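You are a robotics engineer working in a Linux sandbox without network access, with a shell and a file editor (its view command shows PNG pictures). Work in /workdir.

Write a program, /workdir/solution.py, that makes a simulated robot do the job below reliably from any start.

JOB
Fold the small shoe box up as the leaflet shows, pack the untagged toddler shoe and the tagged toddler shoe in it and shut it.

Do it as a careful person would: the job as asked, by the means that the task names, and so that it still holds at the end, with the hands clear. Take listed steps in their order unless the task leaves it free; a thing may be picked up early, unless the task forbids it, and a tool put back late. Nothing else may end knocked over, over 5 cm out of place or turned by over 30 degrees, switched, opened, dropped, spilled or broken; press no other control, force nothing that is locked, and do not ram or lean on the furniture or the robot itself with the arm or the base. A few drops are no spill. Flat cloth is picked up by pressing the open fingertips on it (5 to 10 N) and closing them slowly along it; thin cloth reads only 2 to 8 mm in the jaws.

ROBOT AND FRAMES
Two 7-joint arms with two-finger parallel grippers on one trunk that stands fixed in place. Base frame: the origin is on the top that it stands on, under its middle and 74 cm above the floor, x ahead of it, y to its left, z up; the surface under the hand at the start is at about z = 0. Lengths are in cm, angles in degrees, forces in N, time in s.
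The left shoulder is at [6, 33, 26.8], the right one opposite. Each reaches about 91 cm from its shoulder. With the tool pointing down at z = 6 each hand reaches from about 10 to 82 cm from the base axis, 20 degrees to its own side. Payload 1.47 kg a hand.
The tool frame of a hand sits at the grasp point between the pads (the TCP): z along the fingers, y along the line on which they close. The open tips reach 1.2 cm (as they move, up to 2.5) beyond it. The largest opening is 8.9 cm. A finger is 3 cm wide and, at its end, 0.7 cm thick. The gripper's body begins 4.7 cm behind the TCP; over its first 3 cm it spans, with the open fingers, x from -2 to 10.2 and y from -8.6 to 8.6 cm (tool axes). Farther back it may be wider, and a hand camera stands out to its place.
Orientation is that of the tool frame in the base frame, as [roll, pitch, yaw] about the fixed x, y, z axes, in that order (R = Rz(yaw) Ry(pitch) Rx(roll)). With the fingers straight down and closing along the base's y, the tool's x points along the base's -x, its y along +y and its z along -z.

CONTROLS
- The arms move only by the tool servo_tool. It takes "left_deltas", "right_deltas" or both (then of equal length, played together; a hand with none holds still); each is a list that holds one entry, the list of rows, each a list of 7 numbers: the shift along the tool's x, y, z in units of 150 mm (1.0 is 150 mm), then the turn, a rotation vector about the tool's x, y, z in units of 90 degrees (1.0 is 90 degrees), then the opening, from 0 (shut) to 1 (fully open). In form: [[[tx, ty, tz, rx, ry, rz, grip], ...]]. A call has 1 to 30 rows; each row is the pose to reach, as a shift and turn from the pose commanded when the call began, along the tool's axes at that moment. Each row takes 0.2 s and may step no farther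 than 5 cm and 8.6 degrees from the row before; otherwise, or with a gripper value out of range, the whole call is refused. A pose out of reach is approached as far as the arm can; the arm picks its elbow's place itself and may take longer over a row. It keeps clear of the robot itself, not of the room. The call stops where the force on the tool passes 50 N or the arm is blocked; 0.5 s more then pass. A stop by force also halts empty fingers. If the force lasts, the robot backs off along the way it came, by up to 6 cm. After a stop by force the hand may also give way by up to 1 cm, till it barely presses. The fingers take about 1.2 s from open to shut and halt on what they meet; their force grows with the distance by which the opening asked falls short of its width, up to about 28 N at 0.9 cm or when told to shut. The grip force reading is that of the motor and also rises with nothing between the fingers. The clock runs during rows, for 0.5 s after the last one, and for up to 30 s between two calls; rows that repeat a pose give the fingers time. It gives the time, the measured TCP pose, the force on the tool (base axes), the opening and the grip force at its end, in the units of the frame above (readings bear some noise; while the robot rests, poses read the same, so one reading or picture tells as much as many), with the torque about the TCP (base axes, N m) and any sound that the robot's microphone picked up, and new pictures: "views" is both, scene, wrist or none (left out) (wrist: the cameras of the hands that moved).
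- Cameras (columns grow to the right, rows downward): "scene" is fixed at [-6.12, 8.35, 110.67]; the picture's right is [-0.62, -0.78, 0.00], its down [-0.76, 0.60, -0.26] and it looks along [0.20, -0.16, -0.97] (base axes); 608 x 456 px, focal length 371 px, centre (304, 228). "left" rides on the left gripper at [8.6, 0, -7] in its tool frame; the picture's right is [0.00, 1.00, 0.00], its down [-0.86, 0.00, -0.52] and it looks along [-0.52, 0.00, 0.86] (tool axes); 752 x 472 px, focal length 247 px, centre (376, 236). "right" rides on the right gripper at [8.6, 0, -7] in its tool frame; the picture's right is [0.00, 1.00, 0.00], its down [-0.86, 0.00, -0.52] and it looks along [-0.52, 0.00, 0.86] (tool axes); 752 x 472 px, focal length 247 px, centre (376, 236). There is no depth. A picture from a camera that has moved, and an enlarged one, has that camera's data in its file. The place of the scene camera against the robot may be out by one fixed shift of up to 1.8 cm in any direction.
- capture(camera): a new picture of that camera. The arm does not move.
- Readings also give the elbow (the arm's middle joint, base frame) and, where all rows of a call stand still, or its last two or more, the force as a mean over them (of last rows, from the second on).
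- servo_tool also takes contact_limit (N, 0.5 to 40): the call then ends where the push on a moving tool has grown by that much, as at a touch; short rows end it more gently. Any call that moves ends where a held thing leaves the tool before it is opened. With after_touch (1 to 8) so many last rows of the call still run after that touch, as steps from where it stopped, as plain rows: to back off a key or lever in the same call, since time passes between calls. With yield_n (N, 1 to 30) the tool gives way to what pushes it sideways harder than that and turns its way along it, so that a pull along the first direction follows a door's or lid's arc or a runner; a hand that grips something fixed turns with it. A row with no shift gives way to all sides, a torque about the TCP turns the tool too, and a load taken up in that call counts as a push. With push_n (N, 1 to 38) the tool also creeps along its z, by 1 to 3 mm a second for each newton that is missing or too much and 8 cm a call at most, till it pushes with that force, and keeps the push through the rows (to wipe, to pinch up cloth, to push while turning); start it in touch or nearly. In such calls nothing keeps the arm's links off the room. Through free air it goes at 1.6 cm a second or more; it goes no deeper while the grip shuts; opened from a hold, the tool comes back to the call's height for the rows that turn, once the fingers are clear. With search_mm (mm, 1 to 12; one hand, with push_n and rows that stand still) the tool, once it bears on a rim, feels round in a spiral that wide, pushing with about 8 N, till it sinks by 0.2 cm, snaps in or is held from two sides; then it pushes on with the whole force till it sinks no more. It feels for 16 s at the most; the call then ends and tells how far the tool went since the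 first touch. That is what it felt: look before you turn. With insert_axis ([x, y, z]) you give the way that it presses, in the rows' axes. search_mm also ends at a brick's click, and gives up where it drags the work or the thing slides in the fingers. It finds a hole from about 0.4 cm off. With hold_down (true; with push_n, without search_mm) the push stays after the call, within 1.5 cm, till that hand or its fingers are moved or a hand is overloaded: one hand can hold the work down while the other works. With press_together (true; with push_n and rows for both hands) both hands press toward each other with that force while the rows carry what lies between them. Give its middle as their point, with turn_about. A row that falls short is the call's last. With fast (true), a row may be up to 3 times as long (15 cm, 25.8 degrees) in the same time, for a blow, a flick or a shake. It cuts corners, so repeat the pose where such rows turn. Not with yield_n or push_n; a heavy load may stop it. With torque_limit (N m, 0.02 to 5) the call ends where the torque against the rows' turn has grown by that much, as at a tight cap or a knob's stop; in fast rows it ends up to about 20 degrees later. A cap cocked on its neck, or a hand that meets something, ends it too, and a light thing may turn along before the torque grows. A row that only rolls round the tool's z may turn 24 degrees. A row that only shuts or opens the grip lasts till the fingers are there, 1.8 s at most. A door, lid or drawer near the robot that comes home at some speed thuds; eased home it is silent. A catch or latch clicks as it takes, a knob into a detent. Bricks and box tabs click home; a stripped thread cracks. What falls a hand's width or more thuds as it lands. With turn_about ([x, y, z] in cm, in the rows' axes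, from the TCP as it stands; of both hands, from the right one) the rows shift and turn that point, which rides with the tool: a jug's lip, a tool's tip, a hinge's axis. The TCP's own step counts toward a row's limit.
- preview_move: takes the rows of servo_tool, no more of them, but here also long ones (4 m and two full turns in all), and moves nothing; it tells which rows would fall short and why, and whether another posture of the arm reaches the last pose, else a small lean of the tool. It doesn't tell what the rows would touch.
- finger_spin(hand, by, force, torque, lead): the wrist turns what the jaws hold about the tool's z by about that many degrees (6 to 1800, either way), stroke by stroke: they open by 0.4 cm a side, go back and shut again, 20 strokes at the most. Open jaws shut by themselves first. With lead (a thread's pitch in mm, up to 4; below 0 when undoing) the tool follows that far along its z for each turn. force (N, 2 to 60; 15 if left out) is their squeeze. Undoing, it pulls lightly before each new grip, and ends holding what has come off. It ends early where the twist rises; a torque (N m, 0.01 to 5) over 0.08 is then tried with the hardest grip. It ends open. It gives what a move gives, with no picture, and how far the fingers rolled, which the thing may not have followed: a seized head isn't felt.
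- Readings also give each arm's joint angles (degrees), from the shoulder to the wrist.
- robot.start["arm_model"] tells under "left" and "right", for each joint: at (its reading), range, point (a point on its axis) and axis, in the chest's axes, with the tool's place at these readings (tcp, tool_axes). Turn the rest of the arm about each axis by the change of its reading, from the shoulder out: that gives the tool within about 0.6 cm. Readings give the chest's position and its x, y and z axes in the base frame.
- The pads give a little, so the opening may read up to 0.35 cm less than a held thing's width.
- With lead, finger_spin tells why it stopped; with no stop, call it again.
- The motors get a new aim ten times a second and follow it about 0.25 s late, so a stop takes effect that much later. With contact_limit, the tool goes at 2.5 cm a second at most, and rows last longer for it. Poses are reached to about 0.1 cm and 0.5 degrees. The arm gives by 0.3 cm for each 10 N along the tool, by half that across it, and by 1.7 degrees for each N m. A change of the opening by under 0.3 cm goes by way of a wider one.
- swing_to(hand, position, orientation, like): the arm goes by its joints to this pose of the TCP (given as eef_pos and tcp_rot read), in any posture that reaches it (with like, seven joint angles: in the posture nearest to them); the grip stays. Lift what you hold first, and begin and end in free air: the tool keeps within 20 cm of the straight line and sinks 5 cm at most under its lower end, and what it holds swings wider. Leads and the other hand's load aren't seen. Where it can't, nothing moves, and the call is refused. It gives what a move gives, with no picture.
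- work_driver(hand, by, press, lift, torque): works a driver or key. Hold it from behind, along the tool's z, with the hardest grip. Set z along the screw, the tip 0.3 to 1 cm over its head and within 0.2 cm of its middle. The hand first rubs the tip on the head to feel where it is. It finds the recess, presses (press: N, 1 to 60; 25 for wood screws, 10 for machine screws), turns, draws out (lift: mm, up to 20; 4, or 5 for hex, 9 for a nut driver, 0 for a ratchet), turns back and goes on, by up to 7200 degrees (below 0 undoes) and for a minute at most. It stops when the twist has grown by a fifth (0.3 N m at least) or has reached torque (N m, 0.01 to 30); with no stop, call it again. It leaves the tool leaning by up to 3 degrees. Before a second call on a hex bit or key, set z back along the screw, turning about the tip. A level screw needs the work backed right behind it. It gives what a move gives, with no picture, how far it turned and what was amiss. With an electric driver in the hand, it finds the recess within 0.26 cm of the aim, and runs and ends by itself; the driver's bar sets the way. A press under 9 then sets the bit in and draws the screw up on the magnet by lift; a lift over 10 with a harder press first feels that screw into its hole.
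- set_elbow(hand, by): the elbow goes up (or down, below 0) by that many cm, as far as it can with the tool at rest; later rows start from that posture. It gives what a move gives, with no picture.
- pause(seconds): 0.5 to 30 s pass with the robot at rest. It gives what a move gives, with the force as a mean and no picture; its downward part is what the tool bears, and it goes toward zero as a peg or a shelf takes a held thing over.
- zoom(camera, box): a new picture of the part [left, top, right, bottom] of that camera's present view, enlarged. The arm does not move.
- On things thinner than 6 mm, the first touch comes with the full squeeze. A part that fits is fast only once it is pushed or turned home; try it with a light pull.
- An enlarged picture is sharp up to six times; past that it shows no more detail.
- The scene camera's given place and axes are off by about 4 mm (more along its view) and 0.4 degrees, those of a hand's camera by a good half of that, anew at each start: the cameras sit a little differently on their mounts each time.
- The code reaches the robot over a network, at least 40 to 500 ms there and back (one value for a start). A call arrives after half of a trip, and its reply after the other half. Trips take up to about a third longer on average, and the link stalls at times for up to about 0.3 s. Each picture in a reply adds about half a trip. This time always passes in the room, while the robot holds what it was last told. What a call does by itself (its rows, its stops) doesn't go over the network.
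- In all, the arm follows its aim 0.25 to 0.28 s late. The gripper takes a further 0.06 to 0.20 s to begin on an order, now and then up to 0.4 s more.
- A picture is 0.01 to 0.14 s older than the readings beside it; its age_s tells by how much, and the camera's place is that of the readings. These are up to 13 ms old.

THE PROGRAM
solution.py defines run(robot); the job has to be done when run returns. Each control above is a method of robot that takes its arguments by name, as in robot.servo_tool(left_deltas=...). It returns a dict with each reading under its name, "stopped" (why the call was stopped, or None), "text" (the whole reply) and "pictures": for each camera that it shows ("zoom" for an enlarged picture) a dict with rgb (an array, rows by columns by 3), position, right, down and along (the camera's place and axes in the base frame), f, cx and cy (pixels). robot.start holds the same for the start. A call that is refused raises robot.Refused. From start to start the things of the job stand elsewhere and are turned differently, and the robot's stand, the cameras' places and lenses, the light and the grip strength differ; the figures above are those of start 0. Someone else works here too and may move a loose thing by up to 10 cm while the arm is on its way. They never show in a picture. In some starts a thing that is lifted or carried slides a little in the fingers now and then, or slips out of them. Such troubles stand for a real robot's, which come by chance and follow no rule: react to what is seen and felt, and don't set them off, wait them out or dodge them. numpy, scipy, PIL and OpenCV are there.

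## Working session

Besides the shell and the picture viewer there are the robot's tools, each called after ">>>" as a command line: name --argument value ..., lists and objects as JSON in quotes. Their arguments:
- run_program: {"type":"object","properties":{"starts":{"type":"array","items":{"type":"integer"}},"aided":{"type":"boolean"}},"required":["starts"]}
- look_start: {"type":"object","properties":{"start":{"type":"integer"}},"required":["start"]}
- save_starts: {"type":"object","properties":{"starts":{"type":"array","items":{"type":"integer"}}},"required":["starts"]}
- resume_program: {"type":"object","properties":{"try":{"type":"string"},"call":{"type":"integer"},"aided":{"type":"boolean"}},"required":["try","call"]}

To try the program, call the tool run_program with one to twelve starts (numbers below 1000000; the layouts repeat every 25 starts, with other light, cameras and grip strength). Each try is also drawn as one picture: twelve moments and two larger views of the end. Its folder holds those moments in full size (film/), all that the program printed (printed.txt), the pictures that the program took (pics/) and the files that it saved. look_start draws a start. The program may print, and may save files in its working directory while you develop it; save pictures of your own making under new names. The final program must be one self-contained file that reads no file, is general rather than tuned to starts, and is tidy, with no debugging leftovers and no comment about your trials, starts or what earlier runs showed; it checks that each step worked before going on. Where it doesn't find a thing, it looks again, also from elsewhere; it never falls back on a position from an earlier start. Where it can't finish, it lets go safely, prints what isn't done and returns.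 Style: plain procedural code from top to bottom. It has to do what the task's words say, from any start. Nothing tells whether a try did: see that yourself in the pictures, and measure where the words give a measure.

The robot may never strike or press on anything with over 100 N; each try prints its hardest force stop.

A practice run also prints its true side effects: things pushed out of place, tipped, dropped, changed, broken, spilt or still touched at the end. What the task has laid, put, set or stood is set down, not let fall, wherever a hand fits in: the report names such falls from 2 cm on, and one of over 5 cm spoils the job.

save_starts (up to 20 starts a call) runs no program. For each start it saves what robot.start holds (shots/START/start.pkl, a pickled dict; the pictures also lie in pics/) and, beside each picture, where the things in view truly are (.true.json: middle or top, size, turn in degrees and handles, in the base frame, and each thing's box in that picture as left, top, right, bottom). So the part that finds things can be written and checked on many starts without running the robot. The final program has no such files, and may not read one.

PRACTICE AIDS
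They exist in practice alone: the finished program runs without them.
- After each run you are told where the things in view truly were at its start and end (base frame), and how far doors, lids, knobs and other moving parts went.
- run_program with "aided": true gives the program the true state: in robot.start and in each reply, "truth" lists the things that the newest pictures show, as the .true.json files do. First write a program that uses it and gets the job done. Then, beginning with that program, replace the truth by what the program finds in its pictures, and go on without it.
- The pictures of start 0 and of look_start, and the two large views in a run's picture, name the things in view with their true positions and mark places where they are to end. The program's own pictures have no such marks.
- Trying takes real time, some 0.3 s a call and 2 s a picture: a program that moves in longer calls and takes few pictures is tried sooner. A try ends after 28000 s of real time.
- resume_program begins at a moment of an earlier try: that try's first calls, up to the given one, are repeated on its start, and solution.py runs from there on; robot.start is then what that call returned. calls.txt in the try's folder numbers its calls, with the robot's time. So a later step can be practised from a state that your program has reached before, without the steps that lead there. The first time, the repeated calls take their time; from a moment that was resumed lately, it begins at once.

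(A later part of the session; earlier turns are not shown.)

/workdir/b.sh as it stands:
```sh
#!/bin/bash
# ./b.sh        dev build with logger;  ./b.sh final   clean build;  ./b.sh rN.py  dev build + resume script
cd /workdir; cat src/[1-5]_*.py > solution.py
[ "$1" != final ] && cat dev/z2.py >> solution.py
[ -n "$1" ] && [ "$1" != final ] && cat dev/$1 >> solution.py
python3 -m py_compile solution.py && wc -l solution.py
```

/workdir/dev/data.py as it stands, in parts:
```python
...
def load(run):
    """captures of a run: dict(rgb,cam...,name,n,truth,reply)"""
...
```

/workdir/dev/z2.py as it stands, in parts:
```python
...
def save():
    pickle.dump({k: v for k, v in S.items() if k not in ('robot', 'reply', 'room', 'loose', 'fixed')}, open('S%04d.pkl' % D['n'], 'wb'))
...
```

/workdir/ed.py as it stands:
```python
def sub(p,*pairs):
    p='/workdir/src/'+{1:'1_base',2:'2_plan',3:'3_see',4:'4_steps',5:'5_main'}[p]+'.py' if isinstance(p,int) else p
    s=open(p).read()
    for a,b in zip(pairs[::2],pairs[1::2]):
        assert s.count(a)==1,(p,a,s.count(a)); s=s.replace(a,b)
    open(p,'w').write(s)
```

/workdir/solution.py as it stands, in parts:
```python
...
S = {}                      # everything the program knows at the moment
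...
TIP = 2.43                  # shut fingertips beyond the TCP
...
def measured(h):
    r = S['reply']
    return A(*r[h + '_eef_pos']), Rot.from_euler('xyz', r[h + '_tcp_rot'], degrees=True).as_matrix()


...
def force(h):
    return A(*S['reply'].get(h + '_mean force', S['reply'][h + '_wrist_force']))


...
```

>>> run_program --starts '[46,47,63,75,76,78,80,82,84,86]'

```text
start 46: the program ran to its end; ended at 1632 s after 821 calls; force stops 0; side effects: none; picture: runs/067_start46/film.png
truly, at the start (base frame, cm): small shoe box middle [18.6, 23.3, 0.1], turned -97.0 degrees; untagged toddler shoe middle [28.7, 43.6, 2.6], turned -178.0 degrees; small shoe box inside top [19.0, 23.3, 0.2], turned -97.0 degrees; tagged toddler shoe middle [9.9, -14.1, 2.6], turned -39.0 degrees; box leaflet middle [43.9, -14.5, 13.3], turned -75.0 degrees; small shoe box right lid wing middle [35.1, 11.6, 0.1], turned to 0.0 degrees (shut 90.0, open 0.0); small shoe box right back ear middle [26.0, 12.0, 0.1], turned to 0.0 degrees (shut 90.0, open 0.0); small shoe box tuck flap middle [44.5, 20.2, 0.1], turned to -0.0 degrees (shut 90.0, open 0.0); small shoe box lid middle [36.1, 21.2, 0.1], turned to -0.0 degrees (shut 90.0, open 0.0); small shoe box left lid wing middle [37.4, 30.8, 0.1], turned to 0.0 degrees (shut 90.0, open 0.0); small shoe box left back ear middle [28.5, 32.6, 0.1], turned to 0.0 degrees (shut 90.0, open 0.0); small shoe box back wall middle [27.4, 22.3, 0.1], turned to -0.0 degrees (shut 90.0, open 0.0); small shoe box right wall top middle [16.8, 8.7, 0.1], turned to 0.0 degrees (shut 90.0, open 0.0); small shoe box right inner wall middle [16.4, 5.4, 0.1], turned to 0.0 degrees (shut 90.0, open 0.0); small shoe box right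 outer wall middle [17.2, 12.1, 0.1], turned to -0.0 degrees (shut 90.0, open 0.0); small shoe box left inner wall middle [20.7, 41.3, 0.1], turned to 0.0 degrees (shut 90.0, open 0.0)
truly, at the end (base frame, cm): small shoe box lid middle [39.6, 28.8, 6.3], turned to 93.2 degrees (shut 90.0, open 0.0); small shoe box right wall top middle [33.6, 33.9, 6.5], turned to 88.5 degrees (shut 90.0, open 0.0); small shoe box front wall middle [43.3, 33.5, 3.3], turned to 89.6 degrees (shut 90.0, open 0.0); small shoe box tuck flap middle [43.1, 33.2, 3.2], turned to 86.2 degrees (shut 90.0, open 0.0); small shoe box left wall top middle [45.9, 24.1, 6.5], turned to 86.7 degrees (shut 90.0, open 0.0); small shoe box back wall middle [36.1, 24.5, 3.3], turned to 88.9 degrees (shut 90.0, open 0.0); small shoe box right inner wall middle [33.8, 33.8, 3.4], turned to 90.8 degrees (shut 90.0, open 0.0); small shoe box left inner wall middle [45.7, 24.2, 3.4], turned to 92.6 degrees (shut 90.0, open 0.0); small shoe box right outer wall middle [33.4, 34.1, 3.3], turned to 89.6 degrees (shut 90.0, open 0.0); small shoe box left outer wall middle [46.1, 23.9, 3.3], turned to 89.6 degrees (shut 90.0, open 0.0); packed blue carton middle [54.7, 61.5, 11.0], turned -92.0 degrees; packed blue carton middle [54.5, 62.0, 3.7], turned -87.0 degrees; box leaflet middle [43.9, -14.5, 13.3], turned -75.0 degrees
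truly, parts that move: small shoe box right lid wing turns from 90 (shut) to 0 (open) degrees: 0 at the start, 0 to 170.5 on the way, 99 at the end; small shoe box right back ear turns from 90 (shut) to 0 (open) degrees: 0 at the start, 0 to 162.9 on the way, 89.5 at the end; small shoe box tuck flap turns from 90 (shut) to 0 (open) degrees: -0 at the start, -0 to 126 on the way, 86.2 at the end; small shoe box lid turns from 90 (shut) to 0 (open) degrees: -0 at the start, -5.9 to 93.6 on the way, 93.2 at the end; small shoe box left lid wing turns from 90 (shut) to 0 (open) degrees: 0 at the start, -0.1 to 167.8 on the way, 96.6 at the end; small shoe box left back ear turns from 90 (shut) to 0 (open) degrees: 0 at the start, 0 to 162.8 on the way, 89.5 at the end; small shoe box back wall turns from 90 (shut) to 0 (open) degrees: -0 at the start, -0.7 to 91.3 on the way, 88.9 at the end; small shoe box right wall top turns from 90 (shut) to 0 (open) degrees: 0 at the start, -2.5 to 90.9 on the way, 88.5 at the end

start 47: the program ran to its end; ended at 1296 s after 727 calls; force stops 0; side effects: none; picture: runs/067_start47/film.png
truly, at the start (base frame, cm): small shoe box middle [6.5, 17.8, 0.1], turned -104.0 degrees; untagged toddler shoe middle [35.8, 46.6, 2.6], turned -151.0 degrees; tagged toddler shoe middle [33.7, -1.7, 2.6], turned -74.0 degrees; box leaflet middle [52.2, -17.0, 13.3], turned -91.0 degrees; small shoe box tuck flap middle [31.8, 11.3, 0.1], turned to -0.0 degrees (shut 90.0, open 0.0); small shoe box right lid wing middle [21.4, 4.0, 0.1], turned to 0.0 degrees (shut 90.0, open 0.0); small shoe box lid middle [23.6, 13.4, 0.1], turned to -0.0 degrees (shut 90.0, open 0.0); packed blue carton middle [54.7, 61.5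, 11.0], turned -92.0 degrees; small shoe box left lid wing middle [26.1, 22.7, 0.1], turned to 0.0 degrees (shut 90.0, open 0.0); packed blue carton middle [54.5, 62.0, 3.7], turned -87.0 degrees
truly, at the end (base frame, cm): small shoe box middle [31.7, 26.0, 2.0], turned 110.0 degrees; untagged toddler shoe middle [34.4, 63.8, 2.6], turned -155.0 degrees; small shoe box inside top [31.3, 25.8, 2.0], turned 110.0 degrees; tagged toddler shoe middle [29.1, -8.9, 2.6], turned -79.0 degrees; small shoe box front wall middle [36.5, 27.7, 7.1], turned to 74.2 degrees (shut 90.0, open 0.0); small shoe box right front ear middle [31.4, 34.2, 6.8], turned to 89.6 degrees (shut 90.0, open 0.0); small shoe box right inner wall middle [24.5, 38.3, 8.9], turned to 45.5 degrees (shut 90.0, open 0.0); small shoe box right outer wall middle [27.3, 35.7, 3.9], turned to 36.9 degrees (shut 90.0, open 0.0); small shoe box left front ear middle [36.8, 19.6, 6.8], turned to 91.8 degrees (shut 90.0, open 0.0); small shoe box right wall top middle [25.7, 38.1, 5.8], turned to -0.7 degrees (shut 90.0, open 0.0); small shoe box right back ear middle [21.1, 30.3, 2.6], turned to 92.9 degrees (shut 90.0, open 0.0); small shoe box left back ear middle [26.5, 15.7, 2.6], turned to 90.7 degrees (shut 90.0, open 0.0); small shoe box left lid wing middle [17.8, 13.2, 2.5], turned to 92.5 degrees (shut 90.0, open 0.0); small shoe box left inner wall middle [35.8, 11.5, 5.0], turned to 88.3 degrees (shut 90.0, open 0.0); small shoe box left outer wall middle [35.6, 15.4, 2.1], turned to 0.3 degrees (shut 90.0, open 0.0); small shoe box back wall middle [23.6, 23.0, 0.1], turned to 20.2 degrees (shut 90.0, open 0.0)
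truly, parts that move: small shoe box tuck flap turns from 90 (shut) to 0 (open) degrees: -0 at the start, -0.2 to 130 on the way, 72.7 at the end; small shoe box right lid wing turns from 90 (shut) to 0 (open) degrees: 0 at the start, 0 to 167.4 on the way, 90.3 at the end; small shoe box lid turns from 90 (shut) to 0 (open) degrees: -0 at the start, -1 to 0.4 on the way, -0.4 at the end; small shoe box left lid wing turns from 90 (shut) to 0 (open) degrees: 0 at the start, -0.1 to 165 on the way, 92.5 at the end; small shoe box left back ear turns from 90 (shut) to 0 (open) degrees: 0 at the start, 0 to 158.8 on the way, 90.7 at the end; small shoe box right back ear turns from 90 (shut) to 0 (open) degrees: 0 at the start, 0 to 163.1 on the way, 92.9 at the end; small shoe box back wall turns from 90 (shut) to 0 (open) degrees: -0 at the start, -0.3 to 34.3 on the way, 20.2 at the end; small shoe box left outer wall turns from 90 (shut) to 0 (open) degrees: -0 at the start, -0.1 to 0.7 on the way, 0.3 at the end
Not done: the job stopped while folding the crease ('outer', 1) (the box is not as it should be).

start 63: the program ran to its end; ended at 1533 s after 726 calls; force stops 0; side effects: none; picture: runs/067_start63/film.png
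truly, at the start (base frame, cm): small shoe box middle [21.0, 18.3, 0.1], turned -73.0 degrees; untagged toddler shoe middle [31.3, 47.9, 2.6], turned -44.0 degrees; small shoe box inside top [21.4, 18.4, 0.2], turned -73.0 degrees; tagged toddler shoe middle [25.5, -24.6, 2.6], turned 171.0 degrees; packed blue carton middle [54.7, 56.5, 11.0], turned -92.0 degrees; box leaflet middle [49.7, -19.7, 13.3], turned -91.0 degrees; small shoe box right lid wing middle [40.8, 14.2, 0.1], turned to 0.0 degrees (shut 90.0, open 0.0); packed blue carton middle [54.5, 57.0, 3.7], turned -87.0 degrees; small shoe box right back ear middle [32.4, 10.9, 0.1], turned to 0.0 degrees (shut 90.0, open 0.0); small shoe box right inner wall middle [26.2, 1.0, 0.1], turned to 0.0 degrees (shut 90.0, open 0.0); small shoe box tuck flap middle [46.1, 25.8, 0.1], turned to -0.0 degrees (shut 90.0, open 0.0); small shoe box right wall top middle [25.3, 4.2, 0.1], turned to 0.0 degrees (shut 90.0, open 0.0); small shoe box lid middle [38.0, 23.4, 0.1], turned to -0.0 degrees (shut 90.0, open 0.0); small shoe box right outer wall middle [24.3, 7.5, 0.1], turned to -0.0 degrees (shut 90.0, open 0.0); small shoe box left lid wing middle [35.3, 32.7, 0.1], turned to 0.0 degrees (shut 90.0, open 0.0); small shoe box back wall middle [29.5, 20.9, 0.1], turned to -0.0 degrees (shut 90.0, open 0.0)
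truly, at the end (base frame, cm): small shoe box lid middle [32.5, 10.6, 6.3], turned to 93.1 degrees (shut 90.0, open 0.0); small shoe box front wall middle [38.4, 11.2, 3.3], turned to 89.7 degrees (shut 90.0, open 0.0); small shoe box left wall top middle [33.6, 2.8, 6.5], turned to 86.6 degrees (shut 90.0, open 0.0); small shoe box tuck flap middle [38.1, 11.2, 3.2], turned to 86.3 degrees (shut 90.0, open 0.0); small shoe box right wall top middle [31.9, 18.5, 6.5], turned to 85.5 degrees (shut 90.0, open 0.0); small shoe box back wall middle [27.0, 10.0, 3.3], turned to 89.0 degrees (shut 90.0, open 0.0); small shoe box left inner wall middle [33.5, 3.1, 3.4], turned to 92.7 degrees (shut 90.0, open 0.0); small shoe box right inner wall middle [31.9, 18.2, 3.4], turned to 93.9 degrees (shut 90.0, open 0.0); small shoe box left outer wall middle [33.6, 2.6, 3.3], turned to 89.6 degrees (shut 90.0, open 0.0); small shoe box right outer wall middle [31.9, 18.7, 3.3], turned to 89.6 degrees (shut 90.0, open 0.0); box leaflet middle [49.7, -19.7, 13.3], turned -91.0 degrees
truly, parts that move: small shoe box right lid wing turns from 90 (shut) to 0 (open) degrees: 0 at the start, 0 to 167.2 on the way, 95.4 at the end; small shoe box right back ear turns from 90 (shut) to 0 (open) degrees: 0 at the start, 0 to 166.1 on the way, 89.5 at the end; small shoe box right inner wall turns from 90 (shut) to 0 (open) degrees: 0 at the start, 0 to 156.4 on the way, 93.9 at the end; small shoe box tuck flap turns from 90 (shut) to 0 (open) degrees: -0 at the start, -0 to 129.4 on the way, 86.3 at the end; small shoe box right wall top turns from 90 (shut) to 0 (open) degrees: 0 at the start, -2.4 to 88.1 on the way, 85.5 at the end; small shoe box lid turns from 90 (shut) to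 0 (open) degrees: -0 at the start, -5.3 to 93.1 on the way, 93.1 at the end; small shoe box right outer wall turns from 90 (shut) to 0 (open) degrees: -0 at the start, -0.1 to 91.3 on the way, 89.6 at the end; small shoe box left lid wing turns from 90 (shut) to 0 (open) degrees: 0 at the start, -0.1 to 167.1 on the way, 96.3 at the end

start 75: the program ran to its end; ended at 1419 s after 783 calls; force stops 1, the hardest at 50 N; side effects: none; picture: runs/067_start75/film.png
truly, at the start (base frame, cm): small shoe box middle [17.5, -9.7, 0.1], turned -92.0 degrees; untagged toddler shoe middle [7.9, 19.0, 2.6], turned 142.0 degrees; small shoe box inside top [17.9, -9.7, 0.2], turned -92.0 degrees; tagged toddler shoe middle [21.3, -38.3, 2.6], turned 142.0 degrees; small shoe box tuck flap middle [43.6, -10.4, 0.1], turned to -0.0 degrees (shut 90.0, open 0.0); small shoe box left lid wing middle [35.5, -0.5, 0.1], turned to 0.0 degrees (shut 90.0, open 0.0); small shoe box lid middle [35.2, -10.1, 0.1], turned to -0.0 degrees (shut 90.0, open 0.0); small shoe box left back ear middle [26.5, 0.5, 0.1], turned to 0.0 degrees (shut 90.0, open 0.0); small shoe box back wall middle [26.4, -9.9, 0.1], turned to -0.0 degrees (shut 90.0, open 0.0); small shoe box right lid wing middle [35.0, -19.8, 0.1], turned to 0.0 degrees (shut 90.0, open 0.0); heel light middle [15.5, -94.0, 0.9], turned -95.0 degrees; cell lid middle [22.5, -94.0, 0.5], turned -90.0 degrees; shank middle [5.5, -99.0, 0.5], turned -98.0 degrees; packed blue carton middle [54.7, 31.5, 11.0], turned -92.0 degrees; small shoe box right back ear middle [25.9, -20.3, 0.1], turned to 0.0 degrees (shut 90.0, open 0.0); small shoe box left outer wall middle [17.8, 1.6, 0.1], turned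 to -0.0 degrees (shut 90.0, open 0.0)
truly, at the end (base frame, cm): small shoe box middle [33.0, 13.4, 0.1], turned 110.0 degrees; untagged toddler shoe middle [18.1, -5.7, 2.6], turned -152.0 degrees; small shoe box inside top [32.7, 13.3, 0.2], turned 110.0 degrees; tagged toddler shoe middle [29.3, -39.9, 2.6], turned 127.0 degrees; small shoe box left lid wing middle [30.8, 4.9, 12.5], turned to 92.4 degrees (shut 90.0, open 0.0); small shoe box lid middle [26.1, 10.8, 12.0], turned to -4.6 degrees (shut 90.0, open 0.0); small shoe box tuck flap middle [27.0, 11.2, 19.5], turned to 55.1 degrees (shut 90.0, open 0.0); small shoe box left back ear middle [32.5, 4.8, 3.4], turned to 89.5 degrees (shut 90.0, open 0.0); small shoe box back wall middle [27.4, 11.3, 3.3], turned to 84.0 degrees (shut 90.0, open 0.0); small shoe box left wall top middle [35.8, 6.0, 6.5], turned to 86.8 degrees (shut 90.0, open 0.0); small shoe box right lid wing middle [25.8, 18.3, 12.5], turned to 94.3 degrees (shut 90.0, open 0.0); small shoe box left outer wall middle [35.8, 5.8, 3.3], turned to 89.6 degrees (shut 90.0, open 0.0); small shoe box right back ear middle [27.0, 19.5, 3.4], turned to 89.5 degrees (shut 90.0, open 0.0); small shoe box right wall top middle [30.3, 20.8, 6.5], turned to 87.9 degrees (shut 90.0, open 0.0); small shoe box right inner wall middle [30.4, 20.5, 3.4], turned to 91.4 degrees (shut 90.0, open 0.0); small shoe box right outer wall middle [30.2, 21.0, 3.3], turned to 89.6 degrees (shut 90.0, open 0.0)
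truly, parts that move: small shoe box tuck flap turns from 90 (shut) to 0 (open) degrees: -0 at the start, -0 to 130 on the way, 55.1 at the end; small shoe box left lid wing turns from 90 (shut) to 0 (open) degrees: 0 at the start, -0.1 to 165 on the way, 92.4 at the end; small shoe box lid turns from 90 (shut) to 0 (open) degrees: -0 at the start, -18.4 to 0.4 on the way, -4.6 at the end; small shoe box left back ear turns from 90 (shut) to 0 (open) degrees: 0 at the start, 0 to 162.7 on the way, 89.5 at the end; small shoe box back wall turns from 90 (shut) to 0 (open) degrees: -0 at the start, -0.2 to 91.8 on the way, 84 at the end; small shoe box right lid wing turns from 90 (shut) to 0 (open) degrees: 0 at the start, 0 to 166.1 on the way, 94.3 at the end; small shoe box right back ear turns from 90 (shut) to 0 (open) degrees: 0 at the start, 0 to 161.6 on the way, 89.5 at the end; small shoe box left outer wall turns from 90 (shut) to 0 (open) degrees: -0 at the start, -0.1 to 90.4 on the way, 89.6 at the end
Not done: the job stopped while packing the untagged shoe (it did not hold).

start 76: the program ran to its end; ended at 1206 s after 678 calls; force stops 0; side effects: none; picture: runs/067_start76/film.png
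truly, at the start (base frame, cm): small shoe box middle [24.3, 4.8, 0.1], turned 169.0 degrees; untagged toddler shoe middle [24.7, 33.3, 2.6], turned 138.0 degrees; small shoe box inside top [24.3, 4.4, 0.2], turned 169.0 degrees; tagged toddler shoe middle [25.0, -42.8, 2.6], turned -26.0 degrees; packed blue carton middle [54.7, 41.5, 11.0], turned -92.0 degrees; box leaflet middle [48.7, -28.1, 13.3], turned -102.0 degrees; small shoe box left lid wing middle [30.5, -14.5, 0.1], turned to 0.0 degrees (shut 90.0, open 0.0); small shoe box left back ear middle [32.9, -5.7, 0.1], turned to 0.0 degrees (shut 90.0, open 0.0); packed blue carton middle [54.5, 42.0, 3.7], turned -87.0 degrees; small shoe box lid middle [21.0, -12.5, 0.1], turned to -0.0 degrees (shut 90.0, open 0.0); small shoe box left front ear middle [36.2, 11.5, 0.1], turned to -0.0 degrees (shut 90.0, open 0.0); small shoe box left wall top middle [38.8, 2.1, 0.1], turned to 0.0 degrees (shut 90.0, open 0.0); small shoe box left inner wall middle [42.1, 1.5, 0.1], turned to 0.0 degrees (shut 90.0, open 0.0); small shoe box left outer wall middle [35.4, 2.7, 0.1], turned to -0.0 degrees (shut 90.0, open 0.0); small shoe box back wall middle [22.7, -3.9, 0.1], turned to -0.0 degrees (shut 90.0, open 0.0); small shoe box tuck flap middle [19.5, -20.9, 0.1], turned to -0.0 degrees (shut 90.0, open 0.0)
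truly, at the end (base frame, cm): small shoe box lid middle [32.8, 15.0, 6.3], turned to 93.7 degrees (shut 90.0, open 0.0); small shoe box front wall middle [38.6, 16.5, 3.3], turned to 89.6 degrees (shut 90.0, open 0.0); small shoe box left wall top middle [35.0, 7.4, 6.5], turned to 86.5 degrees (shut 90.0, open 0.0); small shoe box tuck flap middle [38.3, 16.4, 3.2], turned to 85.7 degrees (shut 90.0, open 0.0); small shoe box right wall top middle [31.1, 22.7, 6.5], turned to 91.3 degrees (shut 90.0, open 0.0); small shoe box back wall middle [27.4, 13.6, 3.3], turned to 88.5 degrees (shut 90.0, open 0.0); small shoe box left inner wall middle [34.9, 7.7, 3.4], turned to 92.8 degrees (shut 90.0, open 0.0); small shoe box left outer wall middle [35.1, 7.2, 3.3], turned to 89.6 degrees (shut 90.0, open 0.0); small shoe box right inner wall middle [31.2, 22.4, 3.3], turned to 88.1 degrees (shut 90.0, open 0.0); small shoe box right outer wall middle [31.0, 22.9, 3.3], turned to 89.6 degrees (shut 90.0, open 0.0); packed blue carton middle [54.7, 41.5, 11.0], turned -92.0 degrees; packed blue carton middle [54.5, 42.0, 3.7], turned -87.0 degrees
truly, parts that move: small shoe box left lid wing turns from 90 (shut) to 0 (open) degrees: 0 at the start, -0.1 to 165.4 on the way, 92.8 at the end; small shoe box left back ear turns from 90 (shut) to 0 (open) degrees: 0 at the start, 0 to 161.3 on the way, 89.5 at the end; small shoe box lid turns from 90 (shut) to 0 (open) degrees: -0 at the start, -19.2 to 93.7 on the way, 93.7 at the end; small shoe box left front ear turns from 90 (shut) to 0 (open) degrees: -0 at the start, -26.1 to 168.9 on the way, 89.5 at the end; small shoe box left wall top turns from 90 (shut) to 0 (open) degrees: 0 at the start, -2.4 to 87.9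 on the way, 86.5 at the end; small shoe box left inner wall turns from 90 (shut) to 0 (open) degrees: 0 at the start, 0 to 156.4 on the way, 92.8 at the end; small shoe box left outer wall turns from 90 (shut) to 0 (open) degrees: -0 at the start, -0.1 to 90.4 on the way, 89.6 at the end; small shoe box back wall turns from 90 (shut) to 0 (open) degrees: -0 at the start, -0.2 to 91.8 on the way, 88.5 at the end

start 78: the program ran to its end; ended at 1782 s after 818 calls; force stops 1, the hardest at 50 N; side effects: none; picture: runs/067_start78/film.png
truly, at the start (base frame, cm): small shoe box middle [1.4, 16.4, 0.1], turned -82.0 degrees; untagged toddler shoe middle [28.9, 31.4, 2.6], turned 81.0 degrees; small shoe box inside top [1.8, 16.5, 0.2], turned -82.0 degrees; tagged toddler shoe middle [18.9, -9.1, 2.6], turned 171.0 degrees; packed blue carton middle [49.7, 56.5, 11.0], turned -92.0 degrees; box leaflet middle [44.4, -17.2, 13.3], turned -95.0 degrees; packed blue carton middle [49.5, 57.0, 3.7], turned -87.0 degrees; small shoe box tuck flap middle [27.3, 20.1, 0.1], turned to -0.0 degrees (shut 90.0, open 0.0); small shoe box right lid wing middle [20.3, 9.3, 0.1], turned to 0.0 degrees (shut 90.0, open 0.0); small shoe box lid middle [18.9, 18.9, 0.1], turned to -0.0 degrees (shut 90.0, open 0.0); small shoe box right back ear middle [11.5, 7.4, 0.1], turned to 0.0 degrees (shut 90.0, open 0.0); small shoe box back wall middle [10.2, 17.7, 0.1], turned to -0.0 degrees (shut 90.0, open 0.0); small shoe box left lid wing middle [17.7, 28.5, 0.1], turned to 0.0 degrees (shut 90.0, open 0.0)
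truly, at the end (base frame, cm): small shoe box middle [31.9, 21.2, 0.1], turned 126.0 degrees; small shoe box lid middle [31.7, 21.1, 6.3], turned to 92.9 degrees (shut 90.0, open 0.0); small shoe box front wall middle [36.5, 24.5, 3.3], turned to 90.1 degrees (shut 90.0, open 0.0); small shoe box tuck flap middle [36.3, 24.4, 3.2], turned to 86.6 degrees (shut 90.0, open 0.0); small shoe box right wall top middle [27.3, 27.6, 6.5], turned to 91.7 degrees (shut 90.0, open 0.0); small shoe box left wall top middle [36.5, 14.8, 6.5], turned to 86.7 degrees (shut 90.0, open 0.0); small shoe box back wall middle [27.2, 17.8, 3.3], turned to 89.2 degrees (shut 90.0, open 0.0); small shoe box left inner wall middle [36.3, 15.0, 3.4], turned to 92.7 degrees (shut 90.0, open 0.0); small shoe box right inner wall middle [27.5, 27.3, 3.3], turned to 87.6 degrees (shut 90.0, open 0.0); small shoe box right outer wall middle [27.2, 27.8, 3.3], turned to 89.6 degrees (shut 90.0, open 0.0); small shoe box left outer wall middle [36.6, 14.6, 3.3], turned to 89.6 degrees (shut 90.0, open 0.0); packed blue carton middle [49.7, 56.6, 11.0], turned -92.0 degrees; packed blue carton middle [49.6, 57.1, 3.7], turned -87.0 degrees; box leaflet middle [44.4, -17.2, 13.3], turned -95.0 degrees
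truly, parts that move: small shoe box tuck flap turns from 90 (shut) to 0 (open) degrees: -0 at the start, -0.8 to 130.6 on the way, 86.6 at the end; small shoe box right lid wing turns from 90 (shut) to 0 (open) degrees: 0 at the start, 0 to 165.3 on the way, 99.7 at the end; small shoe box lid turns from 90 (shut) to 0 (open) degrees: -0 at the start, -6.5 to 92.9 on the way, 92.9 at the end; small shoe box right back ear turns from 90 (shut) to 0 (open) degrees: 0 at the start, 0 to 163.7 on the way, 89.5 at the end; small shoe box back wall turns from 90 (shut) to 0 (open) degrees: -0 at the start, -0.4 to 91.8 on the way, 89.2 at the end; small shoe box left lid wing turns from 90 (shut) to 0 (open) degrees: 0 at the start, -0.1 to 166.3 on the way, 95.8 at the end; small shoe box left back ear turns from 90 (shut) to 0 (open) degrees: 0 at the start, 0 to 156.3 on the way, 89.5 at the end; small shoe box left outer wall turns from 90 (shut) to 0 (open) degrees: -0 at the start, -0.1 to 90.4 on the way, 89.6 at the end

start 80: the program ran to its end; ended at 1329 s after 758 calls; force stops 1, the hardest at 50 N; side effects: none; picture: runs/067_start80/film.png
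truly, at the start (base frame, cm): small shoe box middle [2.5, 16.7, 0.1], turned -93.0 degrees; untagged toddler shoe middle [15.8, 46.5, 2.6], turned -124.0 degrees; small shoe box inside top [2.9, 16.7, 0.2], turned -93.0 degrees; box leaflet middle [46.5, -10.1, 13.3], turned -89.0 degrees; small shoe box tuck flap middle [28.6, 15.2, 0.1], turned to -0.0 degrees (shut 90.0, open 0.0); small shoe box right lid wing middle [19.7, 6.0, 0.1], turned to 0.0 degrees (shut 90.0, open 0.0); small shoe box lid middle [20.2, 15.7, 0.1], turned to -0.0 degrees (shut 90.0, open 0.0); small shoe box left lid wing middle [20.8, 25.3, 0.1], turned to 0.0 degrees (shut 90.0, open 0.0); small shoe box left inner wall middle [3.5, 34.8, 0.1], turned to 0.0 degrees (shut 90.0, open 0.0); small shoe box right back ear middle [10.6, 5.8, 0.1], turned to 0.0 degrees (shut 90.0, open 0.0); small shoe box back wall middle [11.4, 16.2, 0.1], turned to -0.0 degrees (shut 90.0, open 0.0)
truly, at the end (base frame, cm): small shoe box lid middle [28.5, 22.2, 6.3], turned to 92.9 degrees (shut 90.0, open 0.0); small shoe box front wall middle [32.8, 26.4, 3.3], turned to 89.8 degrees (shut 90.0, open 0.0); small shoe box right wall top middle [23.2, 28.1, 6.5], turned to 90.2 degrees (shut 90.0, open 0.0); small shoe box tuck flap middle [32.6, 26.2, 3.3], turned to 86.6 degrees (shut 90.0, open 0.0); small shoe box left wall top middle [34.1, 16.7, 6.5], turned to 87.0 degrees (shut 90.0, open 0.0); small shoe box back wall middle [24.5, 18.4, 3.3], turned to 89.0 degrees (shut 90.0, open 0.0); small shoe box right inner wall middle [23.4, 27.9, 3.4], turned to 89.2 degrees (shut 90.0, open 0.0); small shoe box left inner wall middle [33.9, 16.9, 3.4], turned to 92.4 degrees (shut 90.0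, open 0.0); small shoe box right outer wall middle [23.0, 28.2, 3.3], turned to 89.6 degrees (shut 90.0, open 0.0); small shoe box left outer wall middle [34.3, 16.6, 3.3], turned to 89.6 degrees (shut 90.0, open 0.0); packed blue carton middle [49.7, 56.5, 11.0], turned -92.0 degrees; packed blue carton middle [49.5, 57.0, 3.7], turned -87.0 degrees; box leaflet middle [46.5, -10.1, 13.3], turned -89.0 degrees
truly, parts that move: small shoe box tuck flap turns from 90 (shut) to 0 (open) degrees: -0 at the start, -0 to 132.7 on the way, 86.6 at the end; small shoe box right lid wing turns from 90 (shut) to 0 (open) degrees: 0 at the start, 0 to 168 on the way, 94.1 at the end; small shoe box lid turns from 90 (shut) to 0 (open) degrees: -0 at the start, -6.9 to 93.5 on the way, 92.9 at the end; small shoe box left lid wing turns from 90 (shut) to 0 (open) degrees: 0 at the start, -0.1 to 167.4 on the way, 95.5 at the end; small shoe box left inner wall turns from 90 (shut) to 0 (open) degrees: 0 at the start, 0 to 151.4 on the way, 92.4 at the end; small shoe box right back ear turns from 90 (shut) to 0 (open) degrees: 0 at the start, 0 to 163.5 on the way, 89.5 at the end; small shoe box back wall turns from 90 (shut) to 0 (open) degrees: -0 at the start, -0.2 to 91.8 on the way, 89 at the end; small shoe box left back ear turns from 90 (shut) to 0 (open) degrees: 0 at the start, 0 to 160.5 on the way, 89.5 at the end

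start 82: the program ran to its end; ended at 1296 s after 643 calls; force stops 0; side effects: none; picture: runs/067_start82/film.png
truly, at the start (base frame, cm): small shoe box middle [18.7, 16.8, 0.1], turned -67.0 degrees; untagged toddler shoe middle [20.6, 39.8, 2.6], turned 66.0 degrees; small shoe box inside top [19.0, 17.0, 0.2], turned -67.0 degrees; tagged toddler shoe middle [18.9, -24.9, 2.6], turned -107.0 degrees; small shoe box right back ear middle [30.7, 10.7, 0.1], turned to 0.0 degrees (shut 90.0, open 0.0); small shoe box right lid wing middle [38.8, 14.9, 0.1], turned to 0.0 degrees (shut 90.0, open 0.0); small shoe box right inner wall middle [25.7, 0.2, 0.1], turned to 0.0 degrees (shut 90.0, open 0.0); small shoe box right wall top middle [24.4, 3.3, 0.1], turned to 0.0 degrees (shut 90.0, open 0.0); small shoe box right outer wall middle [23.0, 6.4, 0.1], turned to -0.0 degrees (shut 90.0, open 0.0); small shoe box lid middle [35.0, 23.7, 0.1], turned to -0.0 degrees (shut 90.0, open 0.0); small shoe box back wall middle [26.9, 20.3, 0.1], turned to -0.0 degrees (shut 90.0, open 0.0); small shoe box tuck flap middle [42.8, 27.0, 0.1], turned to -0.0 degrees (shut 90.0, open 0.0); box leaflet middle [52.4, -23.9, 13.3], turned -88.0 degrees; small shoe box right front ear middle [14.6, 3.9, 0.1], turned to -0.0 degrees (shut 90.0, open 0.0); small shoe box left inner wall middle [11.6, 33.5, 0.1], turned to 0.0 degrees (shut 90.0, open 0.0); small shoe box left wall top middle [12.9, 30.4, 0.1], turned to 0.0 degrees (shut 90.0, open 0.0)
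truly, at the end (base frame, cm): small shoe box middle [31.5, 23.2, 0.1], turned 127.0 degrees; small shoe box lid middle [31.3, 23.0, 6.3], turned to 93.4 degrees (shut 90.0, open 0.0); small shoe box front wall middle [36.1, 26.6, 3.3], turned to 89.8 degrees (shut 90.0, open 0.0); small shoe box tuck flap middle [35.9, 26.4, 3.2], turned to 86.0 degrees (shut 90.0, open 0.0); small shoe box left wall top middle [36.2, 16.9, 6.5], turned to 86.6 degrees (shut 90.0, open 0.0); small shoe box right wall top middle [26.8, 29.5, 6.5], turned to 85.5 degrees (shut 90.0, open 0.0); small shoe box back wall middle [26.9, 19.7, 3.3], turned to 88.7 degrees (shut 90.0, open 0.0); small shoe box left inner wall middle [36.1, 17.1, 3.4], turned to 92.7 degrees (shut 90.0, open 0.0); small shoe box right inner wall middle [27.0, 29.3, 3.4], turned to 93.8 degrees (shut 90.0, open 0.0); small shoe box left outer wall middle [36.4, 16.7, 3.3], turned to 89.6 degrees (shut 90.0, open 0.0); small shoe box right outer wall middle [26.7, 29.7, 3.3], turned to 89.6 degrees (shut 90.0, open 0.0); packed blue carton middle [54.7, 51.5, 11.0], turned -92.0 degrees; packed blue carton middle [54.5, 52.0, 3.7], turned -87.0 degrees
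truly, parts that move: small shoe box right back ear turns from 90 (shut) to 0 (open) degrees: 0 at the start, 0 to 162.9 on the way, 89.5 at the end; small shoe box right lid wing turns from 90 (shut) to 0 (open) degrees: 0 at the start, 0 to 167.8 on the way, 93.8 at the end; small shoe box right inner wall turns from 90 (shut) to 0 (open) degrees: 0 at the start, 0 to 156.3 on the way, 93.8 at the end; small shoe box right wall top turns from 90 (shut) to 0 (open) degrees: 0 at the start, -2.4 to 88.2 on the way, 85.5 at the end; small shoe box right outer wall turns from 90 (shut) to 0 (open) degrees: -0 at the start, -0.1 to 90.5 on the way, 89.6 at the end; small shoe box lid turns from 90 (shut) to 0 (open) degrees: -0 at the start, -18.1 to 93.5 on the way, 93.4 at the end; small shoe box back wall turns from 90 (shut) to 0 (open) degrees: -0 at the start, -0.2 to 91.8 on the way, 88.7 at the end; small shoe box tuck flap turns from 90 (shut) to 0 (open) degrees: -0 at the start, -0 to 130.4 on the way, 86 at the end

start 84: the program ran to its end; ended at 1341 s after 668 calls; force stops 0; side effects: none; picture: runs/067_start84/film.png
truly, at the start (base frame, cm): small shoe box middle [12.6, 12.9, 0.1], turned -89.0 degrees; untagged toddler shoe middle [26.2, 28.0, 2.6], turned 92.0 degrees; small shoe box inside top [13.0, 12.9, 0.2], turned -89.0 degrees; tagged toddler shoe middle [28.1, -21.2, 2.6], turned -153.0 degrees; packed blue carton middle [54.7, 51.5, 11.0], turned -92.0 degrees; small shoe box tuck flap middle [38.7, 13.4, 0.1], turned to -0.0 degrees (shut 90.0, open 0.0); packed blue carton middle [54.5, 52.0, 3.7], turned -87.0 degrees; small shoe box right lid wing middle [30.5, 3.6, 0.1], turned to 0.0 degrees (shut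 90.0, open 0.0); small shoe box lid middle [30.3, 13.3, 0.1], turned to 0.0 degrees (shut 90.0, open 0.0); box leaflet middle [48.2, -26.3, 13.3], turned -99.0 degrees; small shoe box right back ear middle [21.5, 2.7, 0.1], turned to 0.0 degrees (shut 90.0, open 0.0); small shoe box left lid wing middle [30.2, 22.9, 0.1], turned to 0.0 degrees (shut 90.0, open 0.0); small shoe box back wall middle [21.5, 13.1, 0.1], turned to -0.0 degrees (shut 90.0, open 0.0); small shoe box left back ear middle [21.1, 23.5, 0.1], turned to -0.0 degrees (shut 90.0, open 0.0)
truly, at the end (base frame, cm): small shoe box middle [32.9, 16.1, 0.1], turned 112.0 degrees; small shoe box lid middle [32.7, 16.0, 6.3], turned to 93.9 degrees (shut 90.0, open 0.0); small shoe box front wall middle [38.2, 18.3, 3.3], turned to 89.7 degrees (shut 90.0, open 0.0); small shoe box tuck flap middle [37.9, 18.2, 3.2], turned to 85.5 degrees (shut 90.0, open 0.0); small shoe box left wall top middle [35.9, 8.8, 6.5], turned to 86.6 degrees (shut 90.0, open 0.0); small shoe box right wall top middle [30.0, 23.4, 6.5], turned to 87.8 degrees (shut 90.0, open 0.0); small shoe box back wall middle [27.6, 14.0, 3.3], turned to 88.2 degrees (shut 90.0, open 0.0); small shoe box left inner wall middle [35.8, 9.1, 3.4], turned to 92.7 degrees (shut 90.0, open 0.0); small shoe box right inner wall middle [30.1, 23.2, 3.4], turned to 91.5 degrees (shut 90.0, open 0.0); small shoe box left outer wall middle [36.0, 8.6, 3.3], turned to 89.6 degrees (shut 90.0, open 0.0); small shoe box right outer wall middle [29.9, 23.7, 3.3], turned to 89.6 degrees (shut 90.0, open 0.0); packed blue carton middle [54.7, 51.5, 11.0], turned -92.0 degrees; packed blue carton middle [54.5, 52.0, 3.7], turned -87.0 degrees
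truly, parts that move: small shoe box tuck flap turns from 90 (shut) to 0 (open) degrees: -0 at the start, -0 to 131.4 on the way, 85.5 at the end; small shoe box right lid wing turns from 90 (shut) to 0 (open) degrees: 0 at the start, 0 to 167.1 on the way, 98.5 at the end; small shoe box lid turns from 90 (shut) to 0 (open) degrees: 0 at the start, -18.8 to 93.9 on the way, 93.9 at the end; small shoe box right back ear turns from 90 (shut) to 0 (open) degrees: 0 at the start, 0 to 162.7 on the way, 89.5 at the end; small shoe box left lid wing turns from 90 (shut) to 0 (open) degrees: 0 at the start, -0.1 to 162.6 on the way, 93.3 at the end; small shoe box back wall turns from 90 (shut) to 0 (open) degrees: -0 at the start, -0.6 to 91.9 on the way, 88.2 at the end; small shoe box left back ear turns from 90 (shut) to 0 (open) degrees: -0 at the start, -0.1 to 158.9 on the way, 89.5 at the end; small shoe box left inner wall turns from 90 (shut) to 0 (open) degrees: 0 at the start, 0 to 152 on the way, 92.7 at the end

start 86: the program ran to its end; ended at 1444 s after 709 calls; force stops 0; side effects: none; picture: runs/067_start86/film.png
truly, at the start (base frame, cm): small shoe box middle [12.5, 13.7, 0.1], turned -78.0 degrees; untagged toddler shoe middle [17.1, 48.4, 2.6], turned 135.0 degrees; small shoe box inside top [12.9, 13.8, 0.2], turned -78.0 degrees; tagged toddler shoe middle [20.4, -16.4, 2.6], turned -92.0 degrees; box leaflet middle [46.9, -15.8, 13.3], turned -85.0 degrees; small shoe box right lid wing middle [31.9, 7.9, 0.1], turned to 0.0 degrees (shut 90.0, open 0.0); small shoe box right back ear middle [23.2, 5.3, 0.1], turned to 0.0 degrees (shut 90.0, open 0.0); small shoe box tuck flap middle [38.1, 19.1, 0.1], turned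 to -0.0 degrees (shut 90.0, open 0.0); small shoe box lid middle [29.8, 17.3, 0.1], turned to -0.0 degrees (shut 90.0, open 0.0); small shoe box back wall middle [21.2, 15.5, 0.1], turned to -0.0 degrees (shut 90.0, open 0.0); small shoe box right wall top middle [15.5, -0.7, 0.1], turned to 0.0 degrees (shut 90.0, open 0.0); small shoe box right inner wall middle [16.2, -4.0, 0.1], turned to 0.0 degrees (shut 90.0, open 0.0); small shoe box right outer wall middle [14.8, 2.7, 0.1], turned to -0.0 degrees (shut 90.0, open 0.0); small shoe box left lid wing middle [28.0, 26.8, 0.1], turned to 0.0 degrees (shut 90.0, open 0.0); small shoe box left inner wall middle [8.8, 31.4, 0.1], turned to 0.0 degrees (shut 90.0, open 0.0); small shoe box left back ear middle [19.0, 25.6, 0.1], turned to 0.0 degrees (shut 90.0, open 0.0)
truly, at the end (base frame, cm): small shoe box lid middle [31.8, 38.0, 6.3], turned to 92.9 degrees (shut 90.0, open 0.0); small shoe box front wall middle [34.7, 32.8, 3.3], turned to 89.2 degrees (shut 90.0, open 0.0); small shoe box left wall top middle [25.0, 34.1, 6.5], turned to 86.8 degrees (shut 90.0, open 0.0); small shoe box tuck flap middle [34.5, 33.0, 3.2], turned to 86.6 degrees (shut 90.0, open 0.0); small shoe box right wall top middle [38.9, 41.6, 6.5], turned to 86.6 degrees (shut 90.0, open 0.0); small shoe box back wall middle [29.2, 42.9, 3.3], turned to 89.2 degrees (shut 90.0, open 0.0); small shoe box left inner wall middle [25.3, 34.2, 3.4], turned to 92.5 degrees (shut 90.0, open 0.0); small shoe box right inner wall middle [38.6, 41.4, 3.4], turned to 92.7 degrees (shut 90.0, open 0.0); small shoe box left outer wall middle [24.8, 34.0, 3.3], turned to 89.6 degrees (shut 90.0, open 0.0); small shoe box right outer wall middle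 [39.1, 41.7, 3.3], turned to 89.6 degrees (shut 90.0, open 0.0); packed blue carton middle [55.6, 63.7, 11.0], turned -99.0 degrees; packed blue carton middle [55.5, 64.4, 3.7], turned -95.0 degrees; box leaflet middle [46.9, -15.8, 13.3], turned -85.0 degrees
truly, parts that move: small shoe box right lid wing turns from 90 (shut) to 0 (open) degrees: 0 at the start, 0 to 169 on the way, 100.8 at the end; small shoe box right back ear turns from 90 (shut) to 0 (open) degrees: 0 at the start, 0 to 162.3 on the way, 89.5 at the end; small shoe box tuck flap turns from 90 (shut) to 0 (open) degrees: -0 at the start, -0 to 131.2 on the way, 86.6 at the end; small shoe box lid turns from 90 (shut) to 0 (open) degrees: -0 at the start, -8.5 to 92.9 on the way, 92.9 at the end; small shoe box back wall turns from 90 (shut) to 0 (open) degrees: -0 at the start, -0.3 to 91.9 on the way, 89.2 at the end; small shoe box right wall top turns from 90 (shut) to 0 (open) degrees: 0 at the start, 0 to 90.3 on the way, 86.6 at the end; small shoe box right inner wall turns from 90 (shut) to 0 (open) degrees: 0 at the start, 0 to 151.7 on the way, 92.7 at the end; small shoe box right outer wall turns from 90 (shut) to 0 (open) degrees: -0 at the start, -0.1 to 90.4 on the way, 89.6 at the end
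```

```bash
cd /workdir; cut -c1-110 runs/067_start75/calls.txt | tail -3; python3 - <<'E'
import glob,json,numpy as np
from PIL import Image,ImageDraw
def fs(s): return sorted(glob.glob(f'runs/067_start{s}/pics/*.png'),key=lambda f:int(f.split('/')[-1].split('_')[0]))
a=fs(75)[-18:]; b=fs(47)
print([f.split('/')[-1][:-4] for f in b[-62:]])
b=b[-56:-32:2]
W,H=260,163
im=Image.new('RGB',(W*6,H*5))
for i,f in enumerate(a+b):
    p=Image.open(f).convert('RGB').resize((W,H)); j=json.load(open(f[:-3]+'json'))
    ImageDraw.Draw(p).text((2,2),f[14:16]+' '+f.split('/')[-1][:-4]+' %s'%np.round(j['position']).astype(int),fill=(255,255,0))
    im.paste(p,(i%6*W,i//6*H))
im.save('m.png')
E
sed -n '/^def in_box(/,/^def [a-z_]*(.*/p;/^def look_at_shoe(/,/^def [a-z_]*(.*/p' src/[34]_*.py
```

```text
777 1416.8 s servo_tool
778 1418.6 s servo_tool
779 1418.7 s capture
['517_left', '518_right', '527_left', '534_left', '535_right', '545_left', '554_right', '571_left', '574_left', '575_right', '582_left', '586_left', '590_left', '595_left', '604_right', '608_left', '609_right', '612_left', '616_left', '621_left', '627_right', '631_left', '632_right', '636_left', '643_left', '648_left', '649_right', '651_left', '654_left', '655_right', '657_left', '665_right', '669_left', '670_right', '674_left', '678_left', '683_left', '690_left', '691_right', '694_left', '698_left', '702_left', '706_left', '713_right', '714_left', '719_left', '723_left', '727_left', '735_right', '736_left', '737_right', '742_left', '746_left', '751_left', '758_right', '763_left', '764_right', '769_left', '772_left', '773_right', '775_left', '784_right']
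def look_at_shoe(shoe, views):
    """Find a shoe in these views, or else from above where it was, or else anywhere on the table."""
    others = [lane_place(s['lane']) if 'lane' in s else s['place'] for s in S['shoes'] if s is not shoe]
    for xy, height, radius in [(None, 0, 14), (shoe['place'][:2], 24, 25), (shoe['place'][:2], 38, 200)] + [(A(25, y), 40, 200) for y in (10, -30, 40)]:
        views = views if xy is None else [view_of(xy, height, views)]
        for found in find_shoes(views, S['table'] & (disc(*shoe['place'][:2], radius) < 0)) if views else ():
            if all(norm(found['place'][:2] - place[:2]) > 3 for place in others):
                shoe.update(place=found['place'], roll=found['roll'])
                return set_room()
    raise Stuck('a shoe cannot be found')


def survey():
```

View /workdir/m.png

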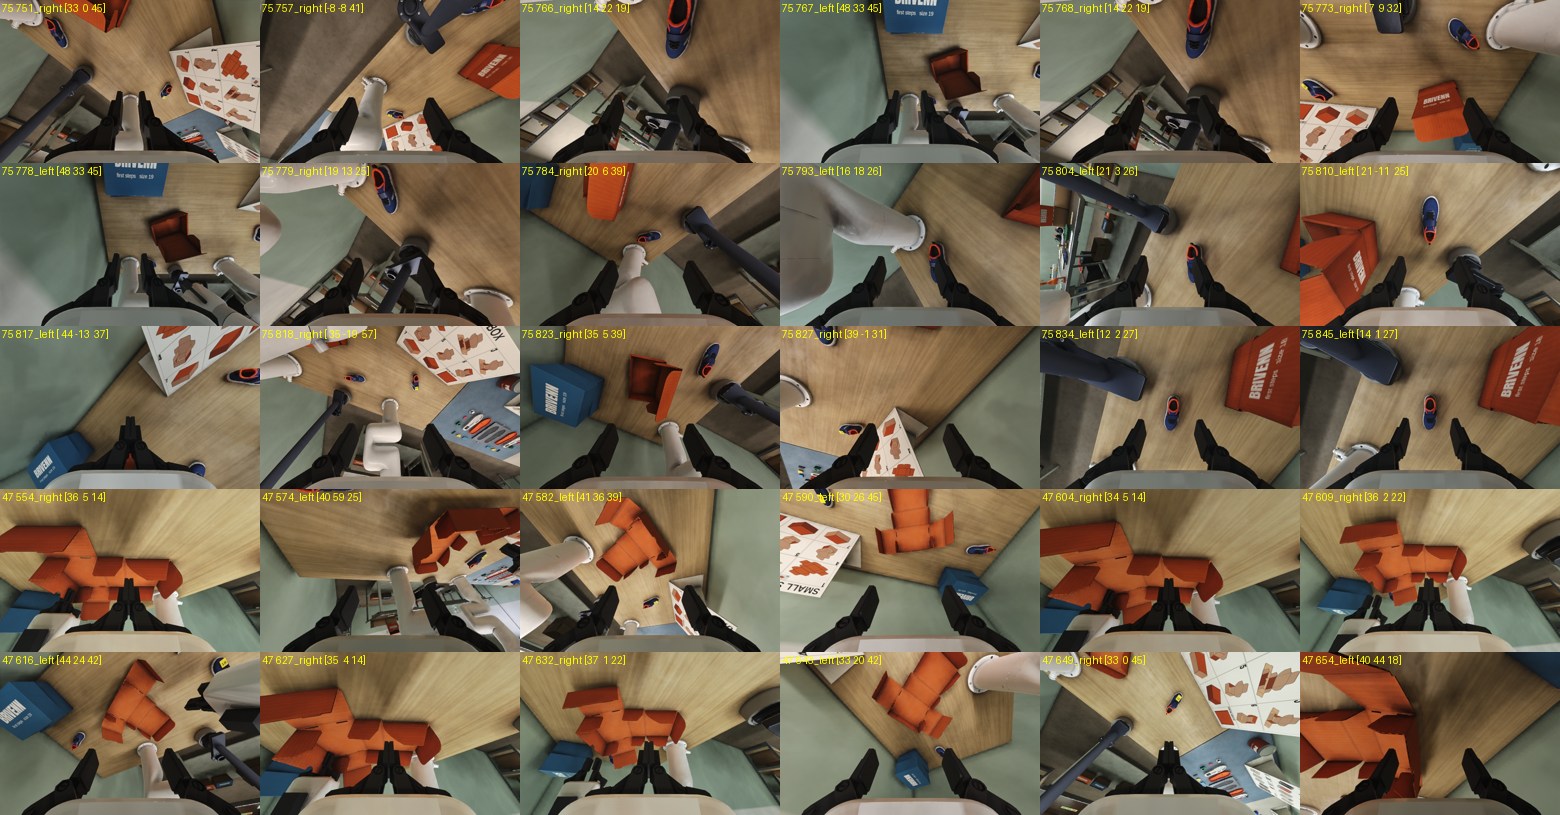

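```bash
cd /workdir && grep -n "2\.43\|TIP" lt.py | cut -c1-200; sed -n '/^def measured(/,/^$/p' src/[12]_*.py; python3 - <<'E'
from ed import sub
sub(4, '''            if force(h)[2] < 1.5:
                return False
    return True
''', '''            if force(h)[2] < 1.5:
                return False
    at, axes = measured(h)
    return force(h)[2] > 6 and at[2] + TIP * axes[2, 2] > 5.35      # any lower, they lie on the end of an ear that has sprung back
''')
sub(5, '''    for _ in range(6):
        try:
            if S.pop('mishap', None):''', '''    for _ in range(10 if action is pack else 6):
        try:
            if S.pop('mishap', None):''')
E
./b.sh final && cp solution.py final_068.py
```

```text
def measured(h):
    r = S['reply']
    return A(*r[h + '_eef_pos']), Rot.from_euler('xyz', r[h + '_tcp_rot'], degrees=True).as_matrix()

1724 solution.py
```

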